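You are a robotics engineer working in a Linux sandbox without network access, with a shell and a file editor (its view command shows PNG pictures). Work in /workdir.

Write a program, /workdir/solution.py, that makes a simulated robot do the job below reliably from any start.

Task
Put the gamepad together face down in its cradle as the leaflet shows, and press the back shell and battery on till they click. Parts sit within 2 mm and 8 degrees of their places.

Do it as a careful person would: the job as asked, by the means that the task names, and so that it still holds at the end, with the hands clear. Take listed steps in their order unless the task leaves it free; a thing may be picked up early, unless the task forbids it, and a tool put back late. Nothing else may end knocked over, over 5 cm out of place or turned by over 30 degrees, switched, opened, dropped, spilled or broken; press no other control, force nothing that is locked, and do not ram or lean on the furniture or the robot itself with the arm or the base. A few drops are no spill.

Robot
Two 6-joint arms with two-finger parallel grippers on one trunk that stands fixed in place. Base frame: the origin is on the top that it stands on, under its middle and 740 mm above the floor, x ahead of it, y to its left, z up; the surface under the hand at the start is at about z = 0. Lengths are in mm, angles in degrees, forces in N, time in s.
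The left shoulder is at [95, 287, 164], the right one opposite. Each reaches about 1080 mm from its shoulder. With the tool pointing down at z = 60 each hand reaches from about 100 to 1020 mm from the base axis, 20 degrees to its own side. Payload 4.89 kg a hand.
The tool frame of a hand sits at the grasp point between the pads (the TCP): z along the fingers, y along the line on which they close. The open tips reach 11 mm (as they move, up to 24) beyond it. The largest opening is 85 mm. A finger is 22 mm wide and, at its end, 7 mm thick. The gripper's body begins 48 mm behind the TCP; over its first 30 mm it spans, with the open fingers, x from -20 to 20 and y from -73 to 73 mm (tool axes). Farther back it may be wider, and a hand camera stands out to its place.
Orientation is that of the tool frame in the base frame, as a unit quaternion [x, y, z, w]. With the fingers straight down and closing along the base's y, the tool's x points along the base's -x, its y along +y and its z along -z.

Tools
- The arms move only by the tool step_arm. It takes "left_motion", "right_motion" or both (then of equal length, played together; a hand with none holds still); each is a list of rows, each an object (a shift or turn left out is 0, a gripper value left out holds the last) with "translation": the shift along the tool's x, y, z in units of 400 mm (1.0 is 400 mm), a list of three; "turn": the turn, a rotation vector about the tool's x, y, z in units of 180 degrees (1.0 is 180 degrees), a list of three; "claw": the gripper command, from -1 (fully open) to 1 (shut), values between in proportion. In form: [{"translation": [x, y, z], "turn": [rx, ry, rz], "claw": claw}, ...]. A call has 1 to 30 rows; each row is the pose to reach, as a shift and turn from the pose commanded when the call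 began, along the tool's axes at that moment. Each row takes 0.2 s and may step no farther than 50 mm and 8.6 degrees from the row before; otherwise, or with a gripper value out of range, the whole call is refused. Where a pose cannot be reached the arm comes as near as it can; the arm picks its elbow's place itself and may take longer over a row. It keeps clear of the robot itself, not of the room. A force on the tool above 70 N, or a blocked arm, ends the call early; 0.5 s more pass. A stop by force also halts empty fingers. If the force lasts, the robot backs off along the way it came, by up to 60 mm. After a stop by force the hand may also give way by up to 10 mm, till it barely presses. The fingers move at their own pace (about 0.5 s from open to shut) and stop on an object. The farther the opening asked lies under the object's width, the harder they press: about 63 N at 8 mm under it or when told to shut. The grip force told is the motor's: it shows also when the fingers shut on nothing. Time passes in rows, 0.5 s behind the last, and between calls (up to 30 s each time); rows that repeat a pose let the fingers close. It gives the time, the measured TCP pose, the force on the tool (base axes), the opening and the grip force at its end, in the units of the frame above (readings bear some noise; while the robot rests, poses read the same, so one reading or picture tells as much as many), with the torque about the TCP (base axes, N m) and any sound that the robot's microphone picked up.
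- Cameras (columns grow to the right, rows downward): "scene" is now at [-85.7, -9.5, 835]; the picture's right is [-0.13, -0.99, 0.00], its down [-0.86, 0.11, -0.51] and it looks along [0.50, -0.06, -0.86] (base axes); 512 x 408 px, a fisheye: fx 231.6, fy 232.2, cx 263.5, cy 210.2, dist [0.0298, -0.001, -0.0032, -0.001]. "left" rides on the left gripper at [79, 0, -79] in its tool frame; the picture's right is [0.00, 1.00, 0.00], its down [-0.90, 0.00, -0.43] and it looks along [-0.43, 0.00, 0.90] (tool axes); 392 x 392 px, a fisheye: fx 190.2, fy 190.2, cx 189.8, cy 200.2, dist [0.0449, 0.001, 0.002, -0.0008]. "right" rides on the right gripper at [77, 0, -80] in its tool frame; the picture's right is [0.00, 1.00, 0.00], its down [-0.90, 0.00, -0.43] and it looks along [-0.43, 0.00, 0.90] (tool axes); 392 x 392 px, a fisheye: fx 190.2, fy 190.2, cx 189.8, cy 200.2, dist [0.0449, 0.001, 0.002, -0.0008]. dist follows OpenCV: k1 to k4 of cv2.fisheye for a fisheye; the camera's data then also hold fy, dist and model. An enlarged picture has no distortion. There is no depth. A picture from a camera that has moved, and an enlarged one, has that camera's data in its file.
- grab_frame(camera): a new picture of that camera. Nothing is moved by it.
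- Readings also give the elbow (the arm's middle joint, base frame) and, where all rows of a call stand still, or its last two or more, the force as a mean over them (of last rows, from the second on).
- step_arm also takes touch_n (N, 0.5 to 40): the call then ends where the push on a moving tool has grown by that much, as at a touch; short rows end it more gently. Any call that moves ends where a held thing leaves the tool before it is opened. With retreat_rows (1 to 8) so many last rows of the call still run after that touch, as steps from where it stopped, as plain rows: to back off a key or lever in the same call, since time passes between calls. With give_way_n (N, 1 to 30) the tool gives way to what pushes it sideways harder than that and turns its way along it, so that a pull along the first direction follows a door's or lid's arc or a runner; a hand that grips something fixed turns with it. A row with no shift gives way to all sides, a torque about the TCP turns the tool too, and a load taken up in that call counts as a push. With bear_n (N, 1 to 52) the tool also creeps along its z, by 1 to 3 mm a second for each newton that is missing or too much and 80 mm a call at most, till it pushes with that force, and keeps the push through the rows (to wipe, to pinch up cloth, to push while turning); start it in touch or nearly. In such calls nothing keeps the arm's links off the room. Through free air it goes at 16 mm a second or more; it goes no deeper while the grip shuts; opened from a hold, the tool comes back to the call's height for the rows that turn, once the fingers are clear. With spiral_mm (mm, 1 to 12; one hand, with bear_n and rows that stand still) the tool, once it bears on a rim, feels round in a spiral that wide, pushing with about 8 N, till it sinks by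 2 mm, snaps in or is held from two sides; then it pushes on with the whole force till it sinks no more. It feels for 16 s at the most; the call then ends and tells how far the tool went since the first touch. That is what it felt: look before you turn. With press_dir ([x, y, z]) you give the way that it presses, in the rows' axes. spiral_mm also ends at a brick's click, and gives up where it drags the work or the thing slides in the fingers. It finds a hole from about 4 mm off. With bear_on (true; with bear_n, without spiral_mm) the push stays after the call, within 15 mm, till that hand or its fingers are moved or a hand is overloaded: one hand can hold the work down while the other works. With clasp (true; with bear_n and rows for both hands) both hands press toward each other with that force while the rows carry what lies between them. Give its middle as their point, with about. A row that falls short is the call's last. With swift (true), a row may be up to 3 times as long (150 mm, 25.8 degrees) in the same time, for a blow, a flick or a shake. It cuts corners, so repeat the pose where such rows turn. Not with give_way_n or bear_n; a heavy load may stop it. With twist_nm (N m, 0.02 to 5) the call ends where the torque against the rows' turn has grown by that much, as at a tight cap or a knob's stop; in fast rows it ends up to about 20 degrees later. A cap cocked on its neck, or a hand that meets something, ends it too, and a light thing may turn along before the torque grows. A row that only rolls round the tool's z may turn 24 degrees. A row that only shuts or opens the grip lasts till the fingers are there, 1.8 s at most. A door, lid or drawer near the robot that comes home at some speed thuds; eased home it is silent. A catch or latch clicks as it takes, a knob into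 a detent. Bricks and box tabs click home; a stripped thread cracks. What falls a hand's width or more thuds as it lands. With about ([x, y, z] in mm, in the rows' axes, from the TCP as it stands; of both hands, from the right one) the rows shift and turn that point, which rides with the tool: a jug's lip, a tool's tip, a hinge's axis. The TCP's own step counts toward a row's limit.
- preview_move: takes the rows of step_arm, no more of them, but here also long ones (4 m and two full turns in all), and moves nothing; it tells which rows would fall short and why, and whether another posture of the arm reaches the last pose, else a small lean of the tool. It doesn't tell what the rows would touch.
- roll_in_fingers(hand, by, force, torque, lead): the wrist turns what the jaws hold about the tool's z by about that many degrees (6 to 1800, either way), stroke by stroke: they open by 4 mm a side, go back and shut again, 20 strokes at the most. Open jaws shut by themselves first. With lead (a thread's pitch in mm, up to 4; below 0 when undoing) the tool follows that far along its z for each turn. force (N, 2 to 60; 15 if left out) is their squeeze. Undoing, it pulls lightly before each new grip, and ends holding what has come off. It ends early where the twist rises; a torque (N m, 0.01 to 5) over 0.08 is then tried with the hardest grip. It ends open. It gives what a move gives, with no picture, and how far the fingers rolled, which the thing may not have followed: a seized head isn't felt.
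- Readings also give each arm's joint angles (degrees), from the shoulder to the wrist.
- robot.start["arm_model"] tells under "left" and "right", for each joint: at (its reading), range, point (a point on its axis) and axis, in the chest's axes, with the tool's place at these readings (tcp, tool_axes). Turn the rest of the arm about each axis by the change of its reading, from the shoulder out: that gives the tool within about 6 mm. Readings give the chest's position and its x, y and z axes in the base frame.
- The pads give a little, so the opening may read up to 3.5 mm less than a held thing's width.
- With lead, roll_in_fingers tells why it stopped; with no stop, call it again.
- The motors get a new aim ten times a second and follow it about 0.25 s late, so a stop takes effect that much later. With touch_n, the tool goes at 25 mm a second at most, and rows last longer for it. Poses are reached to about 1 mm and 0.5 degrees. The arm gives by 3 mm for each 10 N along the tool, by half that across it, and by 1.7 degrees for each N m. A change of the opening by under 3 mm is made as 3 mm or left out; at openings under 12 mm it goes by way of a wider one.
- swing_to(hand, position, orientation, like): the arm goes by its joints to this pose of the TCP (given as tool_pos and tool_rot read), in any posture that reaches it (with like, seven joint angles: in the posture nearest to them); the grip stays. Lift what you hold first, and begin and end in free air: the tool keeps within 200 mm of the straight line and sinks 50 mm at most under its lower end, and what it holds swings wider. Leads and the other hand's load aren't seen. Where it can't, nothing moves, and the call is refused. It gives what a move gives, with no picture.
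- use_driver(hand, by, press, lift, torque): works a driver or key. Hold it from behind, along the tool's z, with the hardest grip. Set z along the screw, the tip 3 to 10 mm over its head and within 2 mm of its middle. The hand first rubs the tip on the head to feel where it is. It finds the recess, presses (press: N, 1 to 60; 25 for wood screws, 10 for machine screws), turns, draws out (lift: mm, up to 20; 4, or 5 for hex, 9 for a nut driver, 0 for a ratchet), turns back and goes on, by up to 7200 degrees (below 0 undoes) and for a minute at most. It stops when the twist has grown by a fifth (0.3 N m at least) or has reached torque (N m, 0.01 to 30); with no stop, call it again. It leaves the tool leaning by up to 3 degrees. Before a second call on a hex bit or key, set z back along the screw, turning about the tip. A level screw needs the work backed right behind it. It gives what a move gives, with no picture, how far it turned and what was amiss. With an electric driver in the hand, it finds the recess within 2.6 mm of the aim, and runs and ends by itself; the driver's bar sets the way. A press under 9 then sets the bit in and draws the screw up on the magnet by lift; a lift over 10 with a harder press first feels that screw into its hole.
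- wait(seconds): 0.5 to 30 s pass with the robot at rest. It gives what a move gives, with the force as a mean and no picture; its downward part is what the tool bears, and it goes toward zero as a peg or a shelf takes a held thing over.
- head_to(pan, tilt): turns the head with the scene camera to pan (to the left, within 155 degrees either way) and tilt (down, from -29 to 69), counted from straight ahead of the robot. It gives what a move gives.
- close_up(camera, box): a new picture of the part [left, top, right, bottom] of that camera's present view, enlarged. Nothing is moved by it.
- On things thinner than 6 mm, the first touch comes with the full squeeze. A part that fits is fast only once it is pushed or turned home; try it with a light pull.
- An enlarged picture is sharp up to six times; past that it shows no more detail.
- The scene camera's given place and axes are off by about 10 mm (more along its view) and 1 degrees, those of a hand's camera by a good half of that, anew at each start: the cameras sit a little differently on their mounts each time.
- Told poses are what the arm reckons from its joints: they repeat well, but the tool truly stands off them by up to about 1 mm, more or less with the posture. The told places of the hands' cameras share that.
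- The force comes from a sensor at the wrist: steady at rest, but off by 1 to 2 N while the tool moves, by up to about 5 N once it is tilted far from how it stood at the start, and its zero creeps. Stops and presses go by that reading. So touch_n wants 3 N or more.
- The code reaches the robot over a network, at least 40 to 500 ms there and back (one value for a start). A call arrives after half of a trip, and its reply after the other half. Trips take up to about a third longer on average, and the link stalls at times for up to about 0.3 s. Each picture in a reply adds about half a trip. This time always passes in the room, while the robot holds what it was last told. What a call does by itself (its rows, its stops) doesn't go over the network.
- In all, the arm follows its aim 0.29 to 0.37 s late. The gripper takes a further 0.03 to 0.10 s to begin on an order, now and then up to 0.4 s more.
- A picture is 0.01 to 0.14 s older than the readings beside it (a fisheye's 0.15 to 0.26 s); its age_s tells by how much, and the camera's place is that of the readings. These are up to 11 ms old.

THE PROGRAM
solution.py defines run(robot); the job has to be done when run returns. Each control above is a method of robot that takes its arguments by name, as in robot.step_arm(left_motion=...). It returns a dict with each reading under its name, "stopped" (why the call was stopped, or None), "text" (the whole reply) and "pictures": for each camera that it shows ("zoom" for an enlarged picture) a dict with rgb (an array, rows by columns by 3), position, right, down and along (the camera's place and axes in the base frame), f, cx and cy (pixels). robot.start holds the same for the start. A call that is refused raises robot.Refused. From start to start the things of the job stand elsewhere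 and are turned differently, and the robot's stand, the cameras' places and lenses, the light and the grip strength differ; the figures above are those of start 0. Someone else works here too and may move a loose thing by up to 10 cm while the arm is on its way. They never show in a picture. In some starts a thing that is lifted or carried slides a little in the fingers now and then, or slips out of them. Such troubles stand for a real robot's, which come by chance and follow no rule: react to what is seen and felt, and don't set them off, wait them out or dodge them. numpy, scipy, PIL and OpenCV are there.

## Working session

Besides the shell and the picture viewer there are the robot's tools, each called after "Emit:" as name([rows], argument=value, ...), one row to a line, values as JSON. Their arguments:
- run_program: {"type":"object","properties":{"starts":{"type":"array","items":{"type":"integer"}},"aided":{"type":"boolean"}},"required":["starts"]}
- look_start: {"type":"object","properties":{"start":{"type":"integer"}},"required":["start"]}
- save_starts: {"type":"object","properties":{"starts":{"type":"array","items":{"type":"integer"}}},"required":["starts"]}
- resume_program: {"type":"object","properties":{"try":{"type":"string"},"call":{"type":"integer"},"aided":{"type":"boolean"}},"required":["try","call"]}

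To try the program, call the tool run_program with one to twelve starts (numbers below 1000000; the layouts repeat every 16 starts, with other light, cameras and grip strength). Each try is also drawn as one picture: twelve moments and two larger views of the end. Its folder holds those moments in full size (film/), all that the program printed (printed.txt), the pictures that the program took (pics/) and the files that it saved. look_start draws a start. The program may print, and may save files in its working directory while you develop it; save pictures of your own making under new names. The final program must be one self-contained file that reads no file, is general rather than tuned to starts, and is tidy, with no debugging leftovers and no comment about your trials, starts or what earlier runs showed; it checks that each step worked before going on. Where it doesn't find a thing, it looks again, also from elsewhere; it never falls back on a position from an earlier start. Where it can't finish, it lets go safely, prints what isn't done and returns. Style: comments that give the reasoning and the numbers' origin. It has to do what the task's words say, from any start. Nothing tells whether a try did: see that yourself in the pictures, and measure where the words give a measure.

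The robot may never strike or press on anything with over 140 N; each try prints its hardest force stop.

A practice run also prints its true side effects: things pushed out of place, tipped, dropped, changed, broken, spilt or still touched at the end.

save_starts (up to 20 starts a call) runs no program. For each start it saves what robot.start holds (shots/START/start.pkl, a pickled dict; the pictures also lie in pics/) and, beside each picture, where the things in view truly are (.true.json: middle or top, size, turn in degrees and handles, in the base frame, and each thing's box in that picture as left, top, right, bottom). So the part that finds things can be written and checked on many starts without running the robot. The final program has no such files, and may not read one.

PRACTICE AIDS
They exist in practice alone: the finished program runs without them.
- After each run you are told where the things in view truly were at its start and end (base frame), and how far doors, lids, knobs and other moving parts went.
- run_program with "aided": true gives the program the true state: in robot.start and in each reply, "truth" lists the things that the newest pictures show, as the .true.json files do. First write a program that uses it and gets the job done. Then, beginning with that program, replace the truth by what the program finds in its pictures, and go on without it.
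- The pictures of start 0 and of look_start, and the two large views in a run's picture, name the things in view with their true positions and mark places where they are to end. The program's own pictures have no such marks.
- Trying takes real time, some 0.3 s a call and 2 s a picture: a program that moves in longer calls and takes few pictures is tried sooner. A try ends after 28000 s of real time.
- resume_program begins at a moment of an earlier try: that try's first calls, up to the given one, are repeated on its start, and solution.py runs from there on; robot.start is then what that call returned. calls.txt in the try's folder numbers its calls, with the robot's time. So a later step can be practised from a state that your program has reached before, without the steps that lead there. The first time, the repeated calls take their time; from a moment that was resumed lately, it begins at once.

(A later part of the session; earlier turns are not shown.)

```bash
cd /workdir && cat src/b_parts.py src/f_grasp.py
```

```text
def tip_depth(opening):
    """How far the finger tips reach beyond the TCP: they swing on links 57 mm long."""
    return np.sqrt(57.15 ** 2 - (opening / 2 - 5.3) ** 2) - 32.3


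def finger_boxes(opening):
    """Boxes (low and high corner in tool axes) round the two pads, their backings and their links."""
    tip, half = tip_depth(opening), opening / 2
    boxes = []
    for low, high in (((-11, half, tip - 38), (11, half + 7.5, tip)),
                      ((-7.5, half + 7.5, tip - 38), (7.5, half + 14.5, tip - 6)),
                      ((-19, min(half + 2, 12), -60), (19, half + 35, tip - 36))):
        boxes += [(np.array(low), np.array(high)),
                  (np.array([low[0], -high[1], low[2]]), np.array([high[0], -low[1], high[2]]))]
    return boxes


# The gripper's knuckles, its body, the box on its back and the camera's housing.
BODY_BOXES = [(np.array(low), np.array(high)) for low, high in (
    ((-20, -73, -90), (20, 73, -46)), ((-42, -45, -200), (42, 45, -76)),
    ((-64, -24, -128), (-40, 24, -76)), ((68, -20, -118), (107, 20, -76)))]


ROUND_OF_FOUR = np.array([(12.5, 0), (-12.5, 0), (0, 12.5), (0, -12.5)])    # the coloured buttons, and a pad's domes


def shell_outline(grow=0.0):
    """Both shells' outline: x runs toward the shoulder keys, y to the left as it lies in the cradle."""
    return mirrored(np.vstack([arc(25, 62, 14 + grow, 0, 90), arc(-3, 62, 14 + grow, 90, 110),
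                               arc(-15, 52, 24 + grow, 78, 248), arc(-26.9, 20.6, 9.9 - grow, 68, 0)]))


def face_shell():
    holes = [circle(6 + dx, 48 + dy, 6) for dx, dy in ROUND_OF_FOUR]
    home = [circle(18, 0, 6), rectangle(-5.6, -0.4, 3.7, 14.3), rectangle(-5.6, -0.4, -14.3, -3.7)]
    plus = [cross(6, -48, 24.6, 8.6)]
    wall = np.vstack([[[39, 54.5]], shell_outline(), [[39, -54.5], [37, -54.5]], shell_outline(-2)[::-1], [[37, 54.5]]])
    prisms = [(shell_outline(), 0, 2.5, holes + home + plus), (wall, 2.5, 10.2), (rectangle(37, 39, -25, 25), 2.5, 10.2),
              (circle(6, 48, 21), 2.5, 5.4, holes), (rectangle(-12, 28, -19, 19), 2.5, 5.4, home),
              (circle(6, -48, 17), 2.5, 5.4, plus),
              (rectangle(35.2, 36.7, -5, 5), 2.5, 14), (rectangle(-14.7, -13.2, -5, 5), 2.5, 14)]
    for s in (1, -1):
        prisms += [(circle(-26.3, 52.8 * s, 9.2), 2.5, 8, [circle(-26.3, 52.8 * s, 8)]),
                   (circle(18, 15 * s, 3.5), 5, 15), (circle(18, 15 * s, 1.7), 15, 20),
                   (rectangle(29, 30.6, 40 * s - 10, 40 * s + 10), 2.5, 8),
                   (rectangle(7, 17, 73 * s - 0.75, 73 * s + 0.75), 2.5, 14)]
        prisms += [(circle(6 + dx, 48 * s + dy, 1.6), 2.5, 14.5) for dx in (14.2, -14.2) for dy in (14.2, -14.2)]
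    return Solid(prisms, 1.5, 0.4)


def cradle():
    pocket = shell_outline(0.5)
    pocket = pocket[(pocket[:, 1] > 28)]
    cheek = np.vstack([[[39.5, 58], [48, 58]], arc(40, 78, 8, 0, 90), arc(-40, 78, 8, 90, 180), [[-48, 28]], pocket[::-1]])
    return Solid([(rectangle(-51.8, 51.8, -89.8, 89.8), 0, 7.6), (rectangle(-48, 48, -86, 86, 8), 7.6, 13, [shell_outline(-4)]),
                  (cheek, 13, 19), ((cheek * [1, -1])[::-1], 13, 19)], 1.5, 0.5)


def back_shell():
    return Solid([(shell_outline(), 0, 14), (rectangle(-7, 31, -31, 31, 1.5), 14, 18, [rectangle(-4.5, 28.5, -28.5, 28.5)])],
                 1.5, 0.4)


def circuit_board():
    return Solid([(rectangle(-20, 20, -66, 66, 6), 0, 1.6, [circle(10, 15, 2.25), circle(10, -15, 2.25)]),
                  (rectangle(-2.5, 10.5, -45, -27), 1.6, 4), (rectangle(-13.5, -2.5, -5.5, 5.5), 1.6, 2.8),
                  (rectangle(-17.5, -12.5, 45.5, 54.5), 1.6, 5), (rectangle(-17.5, -12.5, -54.5, -45.5), 1.6, 5)], 1.0, 0.3)


def contact_pad():
    quarter = np.vstack([arc(0, 0, 21, -37, 37), arc(14.2, 14.2, 2.75, -30, -240)])
    outline = np.vstack([quarter @ rot(Z, 90 * k)[:2, :2].T for k in range(4)])
    # Of the four domes, only the black pills on top have clear edges.
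    return Solid([(outline, 0, 2.9)] + [(circle(x, y, 2.7), 4.2, 4.7) for x, y in ROUND_OF_FOUR], 0.8, 0.25)


def battery():
    return Solid([(rectangle(-16, 16, -28, 28), 0, 13.4)], 1.0, 0.4, fillet=1.2)


def button():
    return Solid([(circle(0, 0, 4.7), 0, 0.9), (circle(0, 0, 5.8), 0.9, 8), (circle(0, 0, 7.03), 8, 13)], 0.8)


def motor():
    return Solid([(circle(0, 0, 6.4), 0, 1), (circle(0, 0, 7.53), 1, 13), (circle(0, 0, 6.02), 13, 18)], 0.8)


def cross_key():
    return Solid([(cross(0, 0, 23.5, 7.3), 0, 8), (circle(0, 0, 14.5), 8, 11.5), (circle(0, 0, 2.5), 12.6, 12.9)], 0.8)


def menu_strip():
    return Solid([(rectangle(-2, 2, 4.1, 13.9), 0, 7.9), (rectangle(-2, 2, -13.9, -4.1), 0, 7.9),
                  (rectangle(-6, 6, -15.95, 15.95), 7.9, 12)], 0.8, fillet=0.5)


def shoulder_key():
    return Solid([(rectangle(-5.75, -0.65, -17.9, 17.9), 0, 9.9), (rectangle(-0.65, 5.75, -14, 14), 0, 9.9)], 0.8, fillet=0.8)


class Pinch:
    """Two opposite faces to grip: the frame's y runs between them, and they span x and z in that frame.

    offsets: how far beside the pads' middle they may be held.
    """

    def __init__(self, width, x, z, frame=np.eye(4), offsets=(0, -2.5, 2.5, -5, 5, -7.5, 7.5), cost=0.0):
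        self.width, self.frame, self.offsets, self.cost = width, frame, offsets, cost
        self.patch = np.array([[a, 0, b] for a in np.linspace(*x, 9) for b in np.linspace(*z, 9)])


class Kind:
    """What a part looks like, how it can lie, how it can be gripped and how it goes in.

    colours: ranges of hue, saturation and value (against the table's white).
    spins: in how many turns about its z it is the same; flips: whether it is the same upside down.
    rolls: the turns about its y in which it rests.
    depths: how far the finger tips may reach past the top of the faces that they grip.
    entry: how far over its seat it first meets its hole, pins or walls.
    drop: how far over its seat it may be let go, with those already guiding it.
    squeeze: how far under its width the fingers are told to close.
    top: the point at which it is pressed; proud: how far over its seat it may rest until it has clicked.
    stand: the height of the bars or the post on which it is laid out.
    """

    def __init__(self, name, solid, colours, spins, rolls, pinches, depths, entry, drop, squeeze=3.0, flips=False,
                 top=None, proud=0.0, stand=0.0):
        self.name, self.solid, self.colours, self.spins, self.rolls = name, solid, colours, spins, rolls
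        self.pinches, self.depths, self.entry, self.drop, self.squeeze = pinches, depths, entry, drop, squeeze
        self.top, self.proud = (0, 0, solid.high[2]) if top is None else top, proud
        self.stand, self.small = stand, solid.radius < 25
        self.symmetries = [flat(0, 0, 0, 360 * k / spins) for k in range(spins)]
        if flips:
            self.symmetries.append(pose((0, 0, solid.high[2]), rot(X, 180)))

    def attitudes(self, roll, leaning=False):
        """Rotations in which it may lie with that roll: on a flat top, or leaning on something."""
        yaws = np.arange(0, 360 if roll % 180 else 360 / self.spins, 12 if self.small else 5)
        leans = [rot(bearing(azimuth, 90), 20 if self.small else 9) for azimuth in range(0, 360, 60)]
        return [lean @ rot(Z, yaw) @ rot(Y, roll) for lean in (leans if leaning else [np.eye(3)]) for yaw in yaws]

    def nearest(self, T, like):
        """Of the poses that look the same as T, the one that is turned most like the given one."""
        if self.spins == ROUND:
            return pose(T[:3, 3], turn_onto(like[:3, 2], T[:3, 2]) @ like[:3, :3])
        return max((T @ S for S in self.symmetries), key=lambda U: np.trace(U[:3, :3].T @ like[:3, :3]))

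    def upright(self, T):
        """Of the poses that look the same as T, the least tilted; a round part gets a level y."""
        if self.spins == ROUND:
            return pose(T[:3, 3], rot(Z, heading(T[:3, 2]) if tilt_of(T) > 5 else 0) @ rot(Y, tilt_of(T) * (tilt_of(T) > 5)))
        return min((T @ S for S in self.symmetries[:1] + self.symmetries[self.spins:]), key=tilt_of)


ROUND = 24
ACROSS = flat(0, 0, 0, 90)
PALE, GREEN = (0, 360, 0, 0.2, 0.55, 9), (105, 165, 0.1, 1, 0.05, 9)
GREYS = [(0, 360, 0, 0.11, 0, 0.75), (180, 340, 0, 0.3, 0, 0.85)]    # bluish against the warm white, and never green
BOARD_TOP, CRADLE_FLOOR = 10.0, 8.0
BOARD = Solid([(rectangle(-130, 130, -300, 300), 0, BOARD_TOP)], 10.0, 2.0)
CRADLE = cradle()
BUTTON = button()
BUTTONS = {colour: Kind(colour + ' button', BUTTON, [ranges], ROUND, (0, 80, 180),
                        [Pinch(14, (0, 0), (8, 13)), Pinch(11.6, (0, 0), (0.9, 7.5), cost=3.0)],
                        depths=(3, 4, 5.5, 7), entry=8.0, drop=8.0)
           for colour, ranges in (('green', (112, 136, 0.5, 1, 0.15, 9)), ('white', PALE), ('orange', (12, 35, 0.45, 1, 0.2, 9)),
                                  ('blue', (205, 240, 0.4, 1, 0.12, 9)), ('pink', (300, 355, 0.12, 0.65, 0.2, 9)))}
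STRIP = Kind('menu strip', menu_strip(), GREYS, 2, (0, 62, 180),
             [Pinch(32, (-5.5, 5.5), (8.2, 11.8)), Pinch(12, (-10, 10), (8.2, 11.8), ACROSS, (0,), 2.0),
              Pinch(27.8, (-1.5, 1.5), (0.5, 7.5), cost=3.0)],
             depths=(3, 4, 6, 9), entry=7.9, drop=6.5)
CROSS = Kind('cross key', cross_key(), GREYS, 4, (0, 70, 174),
             [Pinch(29, (0, 0), (8, 11.5), flat(0, 0, 0, turn), (0, -3, 3, -6, 6), abs(turn) / 60) for turn in range(-30, 46, 15)]
             + [Pinch(23.5, (-3.5, 3.5), (0, 7.5), cost=3.0)],
             depths=(3, 4, 6), entry=8.0, drop=6.5)
MOTOR = Kind('motor', motor(), [(30, 62, 0.45, 1, 0.12, 9), (0, 360, 0, 0.2, 0, 9)], ROUND, (0, 90, 180),
             [Pinch(15, (0, 0), (1, 13))], depths=(3.5, 5, 7, 9), entry=5.5, drop=3.0)
KEY = Kind('shoulder key', shoulder_key(), [(348, 12, 0.35, 1, 0.12, 9)], 1, (0, 90, 270),
           [Pinch(36, (-5.3, -1.1), (0.4, 9.6)), Pinch(11.5, (-10, 10), (0.4, 9.6), ACROSS, (0,), 1.0),
            Pinch(10, (-5, 5), (-10, 10), pose((0, 0, 5), rot(X, 90)), (0,), 3.0),
            Pinch(28, (-0.2, 5.3), (0.4, 9.6), cost=1.0)],
           depths=(3, 4, 6), entry=7.7, drop=4.0, flips=True)
PAD = Kind('contact pad', contact_pad(), [(0, 360, 0, 0.2, 0.3, 9)], 4, (0,),
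           [Pinch(42, (0, 0), (0, 2.9), flat(0, 0, 0, turn), (0, -3, 3, -6, 6), abs(turn) / 30) for turn in range(-20, 21, 10)],
           depths=(3, 4), entry=4.1, drop=5.5, squeeze=4.0, stand=9.0)
CIRCUIT = Kind('circuit board', circuit_board(), [(255, 295, 0.35, 1, 0.15, 9)], 1, (0,),
               [Pinch(40, (-3, 3), (0, 1.6), flat(0, y, 0, 90), (0,), abs(y) / 30) for y in (0, -18, 18)],
               depths=(3.5, 4.5), entry=5.0, drop=2.5, top=(-6, 0, 2.8), stand=10.0)
FACE = Kind('face shell', face_shell(), [PALE], 1, (0,), [Pinch(56, (-3, 3), (0, 10), flat(11, 0, 0, 90), (0,))],
            depths=(5.5, 7), entry=6.0, drop=1.0, squeeze=5.0, top=(0, 0, 5.4), stand=6.0)
BACK = Kind('back shell', back_shell(), [PALE], 1, (0,), [Pinch(56, (-3, 3), (0, 14), flat(11, 0, 0, 90), (0,))],
            depths=(7, 10), entry=6.0, drop=4.0, squeeze=5.0, top=(12, 0, 14), proud=4.0)
BATTERY = Kind('battery', battery(), GREYS, 2, (0, 90),
               [Pinch(32, (-5, 5), (1, 12.6), ACROSS, (0, -7, 7)), Pinch(56, (-5, 5), (1, 12.6), offsets=(0,), cost=2.0)],
               depths=(5, 7), entry=4.0, drop=2.5, squeeze=5.0, proud=3.0)


# ---------------------------------------------------------------------------
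# Choosing a grip that suits both where a part lies and where it is to go
# ---------------------------------------------------------------------------

PICK_GAPE = 7.0      # how much wider than the part the fingers come down on it,
RELEASE_GAPE = 3.5   # and how much wider they open in the shell, where there is little room
STANDOFF = 40.0      # from this far back along the fingers the hand looks once more and goes in
MAX_LEAN = 58.0      # beyond this lean the hand's back would meet the table


def box_skin(low, high, spacing):
    axes = [np.linspace(a, b, int(np.ceil((b - a) / spacing)) + 1) for a, b in zip(low, high)]
    points = np.stack(np.meshgrid(*axes), -1).reshape(-1, 3)
    return points[((points == low) | (points == high)).any(1)]


@functools.lru_cache(maxsize=None)
def hand_skin(narrow, wide):
    """Points on the hand while its opening goes from narrow to wide: dense on the finger tips."""
    points = [box_skin(low, high, 14) for low, high in BODY_BOXES]
    for opening in (narrow, wide):
        for low, high in finger_boxes(opening):
            points.append(box_skin(low, high, 7))
            if high[2] > 0:
                points.append(box_skin(np.r_[low[:2], high[2] - 4], high, 2))
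    return np.vstack(points)


class Grasp:
    """A way to hold a part: the tool's pose in the part's frame."""

    def __init__(self, T, width, cost):
        self.T, self.width, self.cost = T, width, cost


def grasps_of(kind, angles):
    """Grips at each of the part's pinches, with the hand turned by these angles about the line of closing."""
    sides = (0, 180) if kind.spins % 2 else (0,)
    for pinch, angle, side in itertools.product(kind.pinches, angles, sides):
        R = rot(Y, angle) @ rot(Z, side) @ DOWN
        patch, tip = pinch.patch @ R, tip_depth(pinch.width - 1)
        wider = apply(inv(pinch.frame), kind.solid.points)
        wider = wider[np.abs(wider[:, 1]) > pinch.width / 2 + 0.6] @ R
        for depth, offset in itertools.product(kind.depths, pinch.offsets):
            origin = np.array([patch[:, 0].mean() + offset, 0, patch[:, 2].min() + depth - tip])
            spots = patch - origin
            held = spots[(np.abs(spots[:, 0]) < 10) & (spots[:, 2] <= tip)]
            in_the_way = (np.abs(wider[:, 0] - origin[0]) < 12) & (wider[:, 2] - origin[2] < tip + 0.8)
            if len(held) < 9 or np.ptp(held, axis=0).max() < 1.5 or in_the_way.any():
                continue
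            # A deep hold in the pads' middle is the surest.
            cost = pinch.cost + 9 / min(depth, 7) + 0.015 * offset ** 2 + 0.2 * (1 - len(held) / len(patch))
            yield Grasp(pinch.frame @ pose(R @ origin, R), pinch.width, cost)


def leans(poses):
    return np.degrees(np.arccos(np.clip(-poses[:, 2, 2], -1, 1)))


def lifts(ground, tools, width):
    """How far over these poses the tool has to stay for the opening fingers to touch nothing."""
    return np.maximum(0.5 - ground.gaps(tools, hand_skin(width, width + RELEASE_GAPE)), 0)


class Goal:
    """Poses that a part may be put in, the ground there, and how far over them the part may be let go."""

    def __init__(self, poses, terrain, drop, costs=0.0):
        self.poses, self.drop, self.costs = np.array(poses), drop, np.broadcast_to(costs, len(poses))
        self.tight, self.roomy = terrain.widened(0.5), terrain.widened(1.5)

    def options(self, grasp):
        """The tool's poses that put the part there in this grip, with their costs, the cheapest first."""
        tools = self.poses @ grasp.T
        k = np.nonzero(leans(tools) < MAX_LEAN)[0]
        needed = lifts(self.tight, tools[k], grasp.width)
        k, needed = k[needed <= self.drop], needed[needed <= self.drop]
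        ample = np.minimum(lifts(self.roomy, tools[k], grasp.width), 8)
        costs = self.costs[k] + 0.07 * leans(tools[k]) + 0.25 * (needed + ample)
        return [(costs[n], tools[k[n]]) for n in np.argsort(costs)]


class Transfer:
    """A grip with the tool's poses for taking the part and for putting it down."""

    def __init__(self, cost, grasp, take, puts):
        self.cost, self.grasp, self.take, self.puts = cost, grasp, take, puts


def transfers(kind, sighting, terrain, goal, present):
    """The ways to bring the part to the goal in one grip, the best first."""
    places = np.array([sighting.T @ S for S in kind.symmetries])
    hard, soft = terrain.widened(1.5), terrain.raised(sighting.clutter).widened(3.0)
    level = tilt_of(sighting.T) < 5 and all(min(tilt_of(T), 180 - tilt_of(T)) < 5 for T in goal.poses)
    found = []
    for grasp in grasps_of(kind, (0, -8, 8, -16, 16, -26, 26) if level else range(-180, 180, 10)):
        tools = places @ grasp.T
        # The line of closing has to be near level for both fingers to clear the ground.
        tools = tools[(leans(tools) < MAX_LEAN) & (np.abs(tools[:, 2, 1]) < 0.6)]
        skin = hand_skin(grasp.width, grasp.width + PICK_GAPE)
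        if not len(tools) or leans(goal.poses @ grasp.T).min() >= MAX_LEAN:
            continue
        tools = tools[hard.gaps(tools, skin) > 0.8]
        puts = goal.options(grasp) if len(tools) else []
        for tool, gap in zip(tools, soft.gaps(tools, skin) if puts else ()):
            turn = np.linalg.norm(rotvec(tool[:3, :3] @ present[:3, :3].T))
            cost = grasp.cost + puts[0][0] + 0.04 * leans(tool[None])[0] + np.clip(2 - gap, 0, 5) + turn / 600
            found.append(Transfer(cost, grasp, tool, [T for _, T in puts]))
    return sorted(found, key=lambda transfer: transfer.cost)
```

```bash
cd /workdir && cat src/c_vision.py; cat dev.py lastpics.py
```

```text
# ---------------------------------------------------------------------------
# Pictures, and fitting a shape's edges to them
# ---------------------------------------------------------------------------

class Picture:
    """A picture with its camera's pose (x right, y down, z along the view)."""

    def __init__(self, data, camera):
        self.rgb = np.ascontiguousarray(data['rgb'])
        self.camera = camera
        self.f = np.array([data['f'], data.get('fy', data['f'])], float)
        self.centre = np.array([data['cx'], data['cy']], float)
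        self.dist = np.asarray(data['dist'], float) if data.get('model') == 'fisheye' else None
        self.tool, self.opening = None, None
        self.white = np.full(3, 200.0)
        self._smooth, self._edge_maps, self._hsv = None, {}, None

    @property
    def eye(self):
        return self.camera[:3, 3]

    @property
    def smooth(self):
        if self._smooth is None:
            # The square root lifts dark edges, as on the black parts, without much lifting the grain.
            self._smooth = cv2.GaussianBlur(20 * np.sqrt(self.rgb.astype(np.float32) + 12), (0, 0), 0.8)
        return self._smooth

    def coloured(self, colours):
        """Which pixels lie in one of these ranges of hue, saturation and value."""
        if self._hsv is None:
            balanced = cv2.GaussianBlur(self.rgb, (0, 0), 0.7) / self.white
            self._hsv = np.moveaxis(cv2.cvtColor(balanced.astype(np.float32), cv2.COLOR_RGB2HSV), -1, 0)
        h, s, v = self._hsv
        mask = np.zeros(h.shape, bool)
        for h0, h1, s0, s1, v0, v1 in colours:
            # In the dark, grain alone gives some saturation.
            mask |= ((h - h0) % 360 <= ((h1 - h0) % 360 or 360)) & (s >= s0) & (s * v <= s1 * v + 0.015) & (v >= v0) & (v <= v1)
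        return mask

    def silhouette(self, solid, T):
        mask = np.zeros(self.rgb.shape[:2], np.uint8)
        for outline, z0, z1, _ in solid.prisms:
            for z in np.linspace(z0, z1, int(z1 - z0) + 2):
                pixels = self.project(apply(T, np.c_[outline, np.full(len(outline), z)]))
                cv2.fillPoly(mask, [np.round(np.clip(pixels, -2000, 2000) * 8).astype(np.int32)], 1, shift=3)
        return mask

    def edge_maps(self, shrink):
        """Edge strength for eight directions, in the picture shrunk by that factor, spread by a pixel or two."""
        if shrink not in self._edge_maps:
            small = cv2.resize(self.smooth, None, fx=1 / shrink, fy=1 / shrink, interpolation=cv2.INTER_AREA)
            dx, dy = (cv2.Sobel(small, cv2.CV_32F, *order, scale=0.25) for order in ((1, 0), (0, 1)))
            xx, yy, xy = (dx * dx).sum(2), (dy * dy).sum(2), (dx * dy).sum(2)
            step, normal = np.sqrt(xx + yy), 0.5 * np.arctan2(2 * xy, xx - yy)
            across = np.stack([np.cos(normal), np.sin(normal)], -1)
            grid = np.stack(np.meshgrid(np.arange(step.shape[1]), np.arange(step.shape[0])), -1)
            ridge = (step >= sample(step, grid + across)) & (step >= sample(step, grid - across))
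            strength = ridge * np.maximum(step - EDGE_FLOOR / 2, 0) / (step + 3 * EDGE_FLOOR)
            maps = [cv2.dilate((strength * np.cos(normal - k * np.pi / 8) ** 8).astype(np.float32), np.ones((3, 3)))
                    for k in range(8)]
            self._edge_maps[shrink] = np.array([np.pad(cv2.GaussianBlur(m, (0, 0), 0.8), 1) for m in maps])
        return self._edge_maps[shrink]

    def project(self, points):
        d = (np.asarray(points, float) - self.eye) @ self.camera[:3, :3]
        if self.dist is None:
            return self.centre + self.f * d[..., :2] / np.maximum(d[..., 2:], 1e-3)
        r = np.linalg.norm(d[..., :2], axis=-1, keepdims=True) + 1e-9
        theta = np.arctan2(r, d[..., 2:])
        bent = theta * np.polyval(np.r_[self.dist[::-1], 1], theta ** 2)
        return self.centre + self.f * d[..., :2] * bent / r

    def px_per_mm(self, point):
        return self.f[0] / max((point - self.eye) @ self.camera[:3, 2], 1.0)

    def inside(self, pixels, margin=2.0):
        height, width = self.rgb.shape[:2]
        return ((pixels >= margin) & (pixels <= np.array([width, height]) - 1 - margin)).all(-1)

    def behind_hand(self, points):
        """Whether the hand that carries the camera hides these points."""
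        if self.tool is None:
            return np.zeros(np.shape(points)[:-1], bool)
        to_tool = inv(self.tool)
        eye = apply(to_tool, self.eye)
        rays = apply(to_tool, points) - eye
        rays[rays == 0] = 1e-9
        hidden = np.zeros(rays.shape[:-1], bool)
        for low, high in finger_boxes(self.opening) + BODY_BOXES[:1]:
            a, b = (low - 0.6 - eye) / rays, (high + 0.6 - eye) / rays
            enter, leave = np.minimum(a, b).max(-1), np.maximum(a, b).min(-1)
            hidden |= (enter < leave) & (enter < 1) & (leave > 0)
        return hidden


def sample(image, pixels):
    pixels = np.asarray(pixels, np.float32)
    return cv2.remap(image, pixels[..., 0], pixels[..., 1], cv2.INTER_LINEAR, borderMode=cv2.BORDER_REPLICATE)


class Edges:
    """The edge points of a solid that one picture shows, and the picture's edges next to them."""

    def __init__(self, picture, solid, T, others=(), keep=None):
        self.picture = picture
        eye = apply(inv(T), picture.eye)
        k, outline = solid.seen_from(eye)
        world = apply(T, solid.points[k])
        shown = picture.inside(picture.project(world), 3) & ~picture.behind_hand(apply(T, solid.outside[k]))
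        # What the solid merely rests on does not hide its lower edge.
        raised = apply(T, solid.outside[k] + 1.2 * unit(eye - solid.outside[k]))
        for other, place in others:
            shown &= ~other.hides(apply(inv(place), raised), apply(inv(place), picture.eye))
        if keep is not None:
            shown &= keep[k]
        self.index, self.outline = k[shown], outline[shown]
        self.points, self.tangents = solid.rounded(self.index, self.outline, eye), solid.tangents[self.index]
        self.scale = picture.px_per_mm(apply(T, solid.middle))

    def __len__(self):
        return len(self.points)

    def in_picture(self, T):
        """The points' pixels, and the edges' unit tangents and normals there."""
        pixels = self.picture.project(apply(T, self.points))
        along = unit(self.picture.project(apply(T, self.points + 0.3 * self.tangents)) - pixels)
        return pixels, along, along[:, ::-1] * [1, -1]

    def match(self, T, reach):
        """Finds for each point the picture's edge within reach (mm): strong and near ones win."""
        pixels, along, self.normals = self.in_picture(T)
        span = max(reach * self.scale, 2.0)
        offsets = np.arange(-np.ceil(span) - 2, np.ceil(span) + 3)
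        line = pixels[:, None] + offsets[None, :, None] * self.normals[:, None]
        a, b, c = (sample(self.picture.smooth, line + s * along[:, None]) for s in (-1.5, 0, 1.5))
        profile = (a + b + c) / 3
        step = np.linalg.norm(profile[:, 2:] - profile[:, :-2], axis=2)
        # An edge that crosses ours, like a line of the mat, also changes along it.
        crossing = np.linalg.norm(c - a, axis=2)[:, 1:-1] / 1.5
        left, mid, right = step[:, :-2], step[:, 1:-1], step[:, 2:]
        peak = (mid >= left) & (mid > right) & (mid > 1.5 * crossing[:, 1:-1]) & (mid > EDGE_FLOOR)
        strength = mid / (mid + 4 * EDGE_FLOOR)
        best = (peak * strength * np.exp(-(offsets[2:-2] / span) ** 2)).argmax(1)
        row = np.arange(len(best))
        left, mid, right = left[row, best], mid[row, best], right[row, best]
        fine = np.clip(0.5 * (left - right) / np.minimum(left - 2 * mid + right, -1e-6), -0.5, 0.5)
        self.found = pixels + (offsets[2:-2][best] + fine)[:, None] * self.normals
        self.weights = (peak * strength)[row, best] * np.where(self.outline, 1.0, 0.5)

    def misses(self, T):
        """How far (mm) each point lies off the edge that was found for it."""
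        return ((self.picture.project(apply(T, self.points)) - self.found) * self.normals).sum(1) / self.scale


EDGE_FLOOR = 5.0          # colour step over two pixels that stands clear of the cameras' grain
COLOUR_WEIGHT = 0.4       # how much the right colour counts beside the right edges
FREE = np.eye(6)          # ways a pose may change in a fit: shifts, then turns, in base axes
LYING = FREE[:, [0, 1, 5]]


def doubt(shifts, turns, R=np.eye(3)):
    """Ways for a fit, each as long as the pose is likely to be off along or about the axes R."""
    ways = np.zeros((6, 6))
    ways[:3, :3], ways[3:, 3:] = R * shifts, R * turns
    return ways


def nudged(T, pivot, change):
    R = rot(change[3:])
    return pose(pivot + change[:3] + R @ (T[:3, 3] - pivot), R @ T[:3, :3])


def robust_step(residuals, jacobian, weights, reach, hold=0.02, so_far=0.0):
    """A Gauss-Newton step that ignores points far off the rest (Cauchy weights), and is held back toward zero."""
    step = np.zeros(jacobian.shape[1])
    for _ in range(4):
        w = weights / (1 + ((residuals + jacobian @ step) / (0.3 * reach)) ** 2)
        weighted = jacobian.T * w
        step = -np.linalg.solve(weighted @ jacobian + hold * np.eye(len(step)), weighted @ residuals + hold * so_far)
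    return step


class Fit:
    """A fitted pose. share: how much of its edges the pictures show; support: the same, weighted by their strength."""

    def __init__(self, T, support, share=0.0):
        self.T, self.support, self.share = T, support, share


def fit_pose(pictures, solid, T, ways=FREE, reaches=(2.5, 1.5, 1.0, 0.6, 0.4), others=(), likely=False):
    """Moves the solid from pose T until its edges lie on the pictures' edges.

    With likely, each way's length tells how far T is likely to be off in that way.
    """
    seen_at, so_far = None, np.zeros(ways.shape[1])
    for reach in reaches:
        if seen_at is None or np.abs(apply(T, solid.corners) - apply(seen_at, solid.corners)).max() > 0.7:
            views = [v for v in (Edges(p, solid, T, others) for p in pictures) if len(v) >= 5]
            seen_at = T
        if not views:
            return Fit(T, 0.0)
        if not ways.shape[1]:
            break
        for view in views:
            view.match(T, reach)
        pivot = apply(T, solid.middle)
        here, *moved = (np.concatenate([v.misses(nudged(T, pivot, 0.01 * way)) for v in views])
                        for way in [np.zeros(6)] + list(ways.T))
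        jacobian = (np.array(moved) - here).T / 0.01
        weights = np.concatenate([v.weights for v in views])
        # Neighbouring points err together: all of them tell as much as one measurement to 0.03 mm.
        step = robust_step(here, jacobian, weights, reach, *((weights.sum() * 0.03 ** 2 + 1e-6, so_far) if likely else ()))
        so_far = so_far + step
        T = nudged(T, pivot, ways @ step)
    for view in views:
        view.match(T, 0.5)
    close = np.concatenate([np.exp(-(v.misses(T) / max(0.3, 1.0 / v.scale)) ** 2) for v in views])
    weights = np.concatenate([v.weights for v in views])
    total = sum(np.where(v.outline, 1.0, 0.5).sum() for v in views)
    return Fit(T, weights @ close / total, np.mean(close * (weights > 0)))


def refit(pictures, solid, T, ways, others=()):
    """Fits a pose that is likely near T. The narrow search keeps faint edges from being drawn to strong neighbours."""
    return max((fit_pose(pictures, solid, T, ways, reaches, others, likely=True)
                for reaches in ((1.0, 0.7, 0.5, 0.4), (2.5, 1.5, 1.0, 0.6, 0.4))), key=lambda fit: fit.support)


def grid_of(reach, step, heights=(0.0,)):
    """Shifts on a level grid within a circle, at each of the heights."""
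    line = np.arange(-np.floor(reach / step), np.floor(reach / step) + 1) * step
    return np.array([[x, y, z] for z in heights for x in line for y in line if np.hypot(x, y) <= reach + 1e-6])


def search_pose(pictures, solid, guesses, shifts, blur, others=(), colours=()):
    """Tries each guess at each shift, letting edges lie about blur (mm) off. Gives the poses, best first."""
    tints = [np.pad(picture.coloured(colours), 1) if colours else None for picture in pictures]
    found = []
    for T in guesses:
        score, total = np.zeros(len(shifts)), 1e-6
        for picture, tint in zip(pictures, tints):
            edges = Edges(picture, solid, T, others)
            if len(edges) < 5:
                continue
            stride = len(edges) // 70 + 1
            normals = edges.in_picture(T)[2][::stride]
            direction = np.round(np.arctan2(normals[:, 1], normals[:, 0]) * 8 / np.pi).astype(int) % 8
            shrink = max(1.0, round(blur * edges.scale) / 2)
            maps = picture.edge_maps(shrink)
            pixels = picture.project(apply(T, edges.points[::stride]) + shifts[:, None])
            cells = np.clip((pixels + 0.5) / shrink + 1, 0, np.array(maps.shape[:0:-1]) - 1).astype(int)
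            weights = np.where(edges.outline[::stride], 1.0, 0.5) * stride
            score += maps[direction, cells[..., 1], cells[..., 0]] @ weights
            total += weights.sum()
            if colours:
                # The mat's lines are edges too, so the colour just inside the part's edges counts as well.
                k = edges.index[::2 * stride]
                inner = solid.points[k] - 1.5 * unit(solid.face_a[k] + solid.face_b[k])
                pixels = picture.project(apply(T, inner) + shifts[:, None])
                cells = np.clip(pixels + 1.5, 0, np.array(tint.shape[::-1]) - 1).astype(int)
                score += COLOUR_WEIGHT * weights.sum() * tint[cells[..., 1], cells[..., 0]].mean(1)
        found.append(Fit(shifted(T, shifts[score.argmax()]), score.max() / total))
    return sorted(found, key=lambda fit: -fit.support)


def from_above(picture, low, high, z, cell):
    """The picture laid onto the level z, with rows along x and columns along y, and where it shows that level."""
    x, y = np.meshgrid(np.arange(low[0], high[0], cell), np.arange(low[1], high[1], cell), indexing='ij')
    points = np.stack([x, y, np.broadcast_to(z, x.shape)], -1)
    pixels = picture.project(points)
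    ahead = (points - picture.eye) @ picture.camera[:3, 2] > 0
    return sample(picture.rgb, pixels), picture.inside(pixels) & ahead & ~picture.behind_hand(points)


class Overhead(Picture):
    """A picture redrawn as from straight above, a pixel to the millimetre on the kit board's level."""

    def __init__(self, picture, centre, half, board):
        self.source, self.low = picture, np.round(centre[:2]) - half
        image, self.shown = from_above(picture, self.low, self.low + 2 * half, BOARD_TOP, 1.0)
        eye = picture.eye
        super().__init__({'rgb': image, 'f': eye[2] - BOARD_TOP, 'cx': eye[1] - self.low[1], 'cy': eye[0] - self.low[0]},
                         pose(eye, np.stack([Y, X, -Z], 1)))
        self.white = picture.white
        # The ground is the green board, the green mat or the pale table.
        on_board = cv2.erode(self.silhouette(BOARD, board), np.ones((5, 5))) > 0
        self.foreign = self.solid_patches(~self.coloured([GREEN]) & (on_board | ~self.coloured([PALE])))
        # A part of the ground's own colour still stands out by its shading.
        ground = Picture({'rgb': cv2.medianBlur(image, 45), 'f': 1, 'cx': 0, 'cy': 0}, self.camera)
        self.odd = self.foreign | self.solid_patches(np.linalg.norm(self.smooth - ground.smooth, axis=2) > 28)

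    def cells(self, points):
        """The rows and columns at which these points show."""
        cells = np.clip(self.project(points) + 0.5, 0, len(self.rgb) - 1).astype(int)
        return cells[:, 1], cells[:, 0]

    def solid_patches(self, mask):
        """The mask without what is as thin as the mat's lines."""
        return cv2.morphologyEx((mask & self.shown).astype(np.uint8), cv2.MORPH_OPEN, np.ones((3, 3))) > 0

    def without(self, mask, things):
        for solid, T in things:
            mask = mask & (cv2.dilate(self.silhouette(solid, T), np.ones((5, 5))) == 0)
        return mask

    def spots(self, kind, known):
        """The middles of patches that stand out and have this kind's colour, apart from the known things."""
        mask = self.solid_patches(self.without(self.coloured(kind.colours) & self.odd, known))
        size = int(0.9 * np.sqrt(np.prod((kind.solid.high - kind.solid.low)[:2]))) | 1
        share = cv2.GaussianBlur(mask.astype(np.float32), (0, 0), size / 3.5)
        peaks = np.argwhere((share == cv2.dilate(share, np.ones((size, size)))) & (share > 0.2))
        return self.low + np.array(spread(peaks, size)).reshape(-1, 2)


def spread(items, apart, place=lambda item: item):
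    """The items in their order, without those that lie near an earlier one."""
    kept = []
    for item in items:
        if all(np.linalg.norm(place(item) - place(other)) > apart for other in kept):
            kept.append(item)
    return kept


def fit_camera(pictures, solid, T, correction, reaches=(2.0, 1.5, 1.0, 0.6, 0.4, 0.3)):
    """Finds how a hand camera truly sits on its mount, and with it the pose of a solid that lies at a known height."""
    def changed(step):
        mount = correction @ pose(step[:3], rot(step[3:6]))
        for picture in pictures:
            picture.camera = picture.told @ mount
        return mount, nudged(T, T[:3, 3], LYING @ step[6:])

    def misses(step):
        place = changed(step)[1]
        return np.concatenate([view.misses(place) for view in views])

    for reach in reaches:
        changed(np.zeros(9))
        views = [Edges(picture, solid, T) for picture in pictures]
        for view in views:
            view.match(T, reach)
        here = misses(np.zeros(9))
        jacobian = np.array([misses(0.01 * way) - here for way in np.eye(9)]).T / 0.01
        correction, T = changed(robust_step(here, jacobian, np.concatenate([v.weights for v in views]), reach))
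    return correction, T


def colour_match(pictures, kind, T):
    """How much of the part's silhouette has its colour, and how much of a band round it."""
    shares = []
    for picture in pictures:
        silhouette, coloured = picture.silhouette(kind.solid, T), picture.coloured(kind.colours)
        mm = picture.px_per_mm(apply(T, kind.solid.middle))
        away = cv2.distanceTransform(1 - silhouette, cv2.DIST_L2, 3)
        band = (away > 0.5 * mm + 1) & (away < 3 * mm + 1)
        if silhouette.any() and band.any():
            shares.append([coloured[silhouette > 0].mean(), coloured[band].mean()])
    return np.mean(shares, 0) if shares else np.zeros(2)


def shows_pills(pictures, T):
    """Whether a contact pad lies right way up: its outline is the same either way, but its black pills are on top."""
    spots = apply(T, np.c_[np.vstack([ROUND_OF_FOUR, 0.3 * ROUND_OF_FOUR]), np.repeat([4.5, 2.9], 4)])
    shades = np.array([sample(picture.rgb, picture.project(spots)[None]).mean(2)[0] for picture in pictures])
    return np.median(shades[:, :4] / (shades[:, 4:] + 1)) < 0.75


def judged(pictures, kind, fit):
    fit.inside, around = colour_match(pictures, kind, fit.T)
    fit.score = fit.support + COLOUR_WEIGHT * (fit.inside - around)
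    return fit


def lying_at(solid, R, spot, level):
    """The pose with that rotation whose middle is over the spot and whose lowest corner is on that level."""
    middle = R @ solid.middle
    return pose((spot[0] - middle[0], spot[1] - middle[1], level - (solid.corners @ R[2]).min()), R)


def recognise(pictures, kind, spot, reach, levels, others=(), leaning=False):
    """The best pose for a part of this kind that lies near the spot on one of these levels."""
    blur = 1.7 if kind.small else 3.0
    reaches = (2.0, 1.4, 1.0, 0.6, 0.4) if kind.small else (4.0, 3.0, 2.0, 1.4, 1.0, 0.6, 0.4)
    fits = []
    for roll in kind.rolls:
        # What shows of the part is worked out on the highest level, where the ground hides nothing.
        guesses = [lying_at(kind.solid, R, spot, max(levels)) for R in kind.attitudes(roll, leaning)]
        shifts = grid_of(reach, blur, np.array(levels) - max(levels))
        rough = search_pose(pictures, kind.solid, guesses, shifts, blur, colours=kind.colours)
        fits += [fit_pose(pictures, kind.solid, fit.T, FREE, reaches, others) for fit in rough[:3]]
    best = max((judged(pictures, kind, fit) for fit in fits), key=lambda fit: fit.score)
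    # A part that has fallen onto others may lean farther than any of the guesses.
    for _ in range(3 * (leaning and best.share < 0.55)):
        middle = apply(best.T, kind.solid.middle)
        guesses = [nudged(best.T, middle, np.r_[0, 0, 0, lean * bearing(azimuth, 90)])
                   for lean in (7, 15) for azimuth in range(0, 360, 45)]
        rough = search_pose(pictures, kind.solid, guesses, grid_of(2 * blur, blur, blur * np.arange(-2, 4)), blur, colours=kind.colours)
        fits = [judged(pictures, kind, fit_pose(pictures, kind.solid, fit.T, FREE, reaches, others)) for fit in rough[:3]]
        before, best = best, max([best] + fits, key=lambda fit: fit.score)
        if best.score < before.score + 0.02:
            break
    return best
import pickle,glob,time
import numpy as np
np.set_printoptions(precision=2,suppress=True,linewidth=170)
for f in sorted(glob.glob('/workdir/src/[a-y]*_*.py')): exec(compile(open(f).read(),f,'exec'))
def P(d):
    p=Picture(d,pose(d['position'],np.stack([d['right'],d['down'],d['along']],1)))
    if 'tool' in d: p.tool=pose(*d['tool']); p.opening=d.get('w',85)
    return p
def draw(p,items,s=2,g=1.0,crop=None,others=()):
    im=cv2.resize((255*(p.rgb/255.)**(1/g)).astype(np.uint8),None,fx=s,fy=s,interpolation=cv2.INTER_CUBIC)
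    for solid,T in items:
        e=Edges(p,solid,T,others)
        if not len(e): continue
        for q,o in zip(p.project(apply(T,e.points)),e.outline):
            cv2.circle(im,tuple(np.round(((q+.5)*s-.5)*8).astype(int)),8,(255,0,0) if o else (0,128,255),-1,cv2.LINE_AA,3)
    if crop: c=int(crop*s); im=im[c:-c,c:-c]
    return im[::-1,::-1]
def save(n,im): cv2.imwrite('/workdir/v/'+n+'.png',np.ascontiguousarray(im[...,::-1]))
def tile(ims,n):
    h=max(i.shape[0] for i in ims); w=max(i.shape[1] for i in ims)
    ims=[np.pad(i,((0,h-i.shape[0]),(0,w-i.shape[1]),(0,0))) for i in ims]; ims+=[ims[0]*0]*(-len(ims)%n)
    return np.vstack([np.hstack(ims[i:i+n]) for i in range(0,len(ims),n)])
def show(T): return '%s yaw %.1f tilt %.1f'%(T[:3,3],heading(T[:3,0]),tilt_of(T))
def dims(pics,solid,Ts,reaches=(1.5,1,.6,.4),groups=None,minn=12):
    """per edge group: shift (dx,dy,dz) and growth"""
    import copy
    if not isinstance(Ts,list): Ts=[Ts]*len(pics)
    for g in np.unique(solid.group):
        if g%3==2 or (groups and g not in groups): continue
        V=[(Edges(p,solid,T,keep=solid.group==g),T) for p,T in zip(pics,Ts)]; V=[(v,T) for v,T in V if len(v)>2]
        if sum(len(v) for v,_ in V)<minn: continue
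        x=np.zeros(4)
        def setp(x):
            for v,T in V: v.points=solid.points[v.index]+x[:3]+x[3]*solid.face_a[v.index]
        def mis(x): setp(x); return np.concatenate([v.misses(T) for v,T in V])
        for r in reaches:
            setp(x)
            for v,T in V: v.match(T,r)
            h=mis(x); J=np.array([mis(x+.01*e)-h for e in np.eye(4)]).T/.01; w=np.concatenate([v.weights for v,_ in V])
            x=x+robust_step(h,J,w,r,0.05)
        h=mis(x); q=solid.points[solid.group==g]
        sup=(w*np.exp(-(h/.2)**2)).mean()
        if sup>.15 and abs(x).max()>.17: print(' %s c%.0f,%.0f z%.1f s%.0fx%.0f -> %.1f %.1f %.1f g%.2f s%.1f'%('T' if g%3==0 else 'B',*((q.max(0)+q.min(0))/2)[:2],q[0,2],*np.ptp(q,axis=0)[:2],*x,sup))
def U(d):
    p=Picture(dict(rgb=cv2.imdecode(d['rgb'],1),f=d['f'][0],fy=d['f'][1],cx=d['centre'][0],cy=d['centre'][1],dist=d['dist'],model='fisheye' if d['dist'] is not None else ''),d['camera'])
    p.tool,p.opening,p.told=d['tool'],d['opening'],d['told']; return p
def Zp(run): return pickle.load(open(glob.glob('/workdir/runs/%03d_*/z.pkl'%run)[0],'rb'))
def Zs(run): return {int(f.split('start')[1].split('/')[0]):pickle.load(open(f,'rb')) for f in glob.glob('/workdir/runs/%03d_*/z.pkl'%run)}
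def white_of(v):
    px=np.vstack([U(d).rgb.reshape(-1,3) for d in v['survey'][:3]]).astype(float)
    px=px[(px.max(1)<250)&(px.min(1)>.6*px.max(1))]; b=px.sum(1); return np.median(px[b>np.percentile(b,60)],0)
def UW(ds,w):
    o=[U(d) for d in ds]
    for p in o: p.white=w
    return o
def kind_of(n):
    for k in [*BUTTONS.values()]:
        if n.split()[0]==k.name.split()[0]: return k
    for w,k in (('strip',STRIP),('cross',CROSS),('motor',MOTOR),('shoulder',KEY),('contact',PAD),('circuit',CIRCUIT),('face',FACE),('back',BACK),('battery',BATTERY)):
        if w in n: return k
import hashlib,os
_IDX={}; VIEWS=False
def rundir(r):
    r=str(r); a=r.split(':'); return glob.glob('/workdir/runs/%03d_*%s'%(int(a[0]),'start'+a[1] if len(a)>1 else ''))[0]
def pic_index(d):
    if d not in _IDX:
        f=d+'/index.pkl'
        if not os.path.exists(f): pickle.dump({hashlib.md5(np.ascontiguousarray(cv2.imread(p)[...,::-1]).tobytes()).hexdigest():p for p in glob.glob(d+'/pics/*.png')},open(f,'wb'))
        _IDX[d]=pickle.load(open(f,'rb'))
    return _IDX[d]
def K(run,n,VIEWS=False):
    """load kept things number n of run ('26:7')"""
    d=rundir(run); f=glob.glob(d+'/k%03d_*.pkl'%n)[0]; overs=[]
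    class L(pickle.Unpickler):
        def persistent_load(self,p):
            if p[0]=='name': return eval(p[1],globals())
            if p[0]=='over':
                o=Overhead.__new__(Overhead); overs.append((o,p)); return o
            _,h,cam,f,c,dist,tool,opening,white=p
            q=Picture(dict(rgb=cv2.imread(pic_index(d)[h])[...,::-1],f=f[0],fy=f[1],cx=c[0],cy=c[1],dist=dist,model='fisheye' if dist is not None else ''),cam)
            q.tool,q.opening,q.white=tool,opening,white; q.file=pic_index(d)[h][-13:]; return q
    t=L(open(f,'rb')).load()
    b=next((x for x in t if isinstance(x,Bench)),None) or next((x.bench for x in t if isinstance(x,Fitter)),None)
    for o,p in overs if VIEWS else []: o.__init__(p[1],p[2]+p[3]/2,p[3]//2,b.board)
    return t
def kept(run): print(' '.join(os.path.basename(f)[1:-4] for f in sorted(glob.glob(rundir(run)+'/k*.pkl'))))
import sys,glob,cv2,numpy as np
d=glob.glob('/workdir/runs/%03d_*%s'%(int(sys.argv[1].split(':')[0]),sys.argv[1].split(':')[1] if ':' in sys.argv[1] else ''))[0]
fs=sorted(glob.glob(d+'/pics/*.png')+glob.glob(d+'/pics/*.jpg'))
idx=[int(a) for a in sys.argv[2:]]
ims=[]
for i in idx:
    f=fs[i] if i<0 else next(f for f in fs if int(f.split('/')[-1].split('_')[0])>=i)
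    im=cv2.resize(cv2.imread(f),(392,392))[::-1,::-1].copy(); cv2.putText(im,f.split('/')[-1][:3],(3,14),0,.5,(0,255,255),1); ims.append(im)
n=min(len(ims),4) if len(ims)!=6 else 3; ims+=[ims[0]*0]*(-len(ims)%n)
cv2.imwrite('/workdir/v/l.png',np.vstack([np.hstack(ims[i:i+n]) for i in range(0,len(ims),n)]))
```

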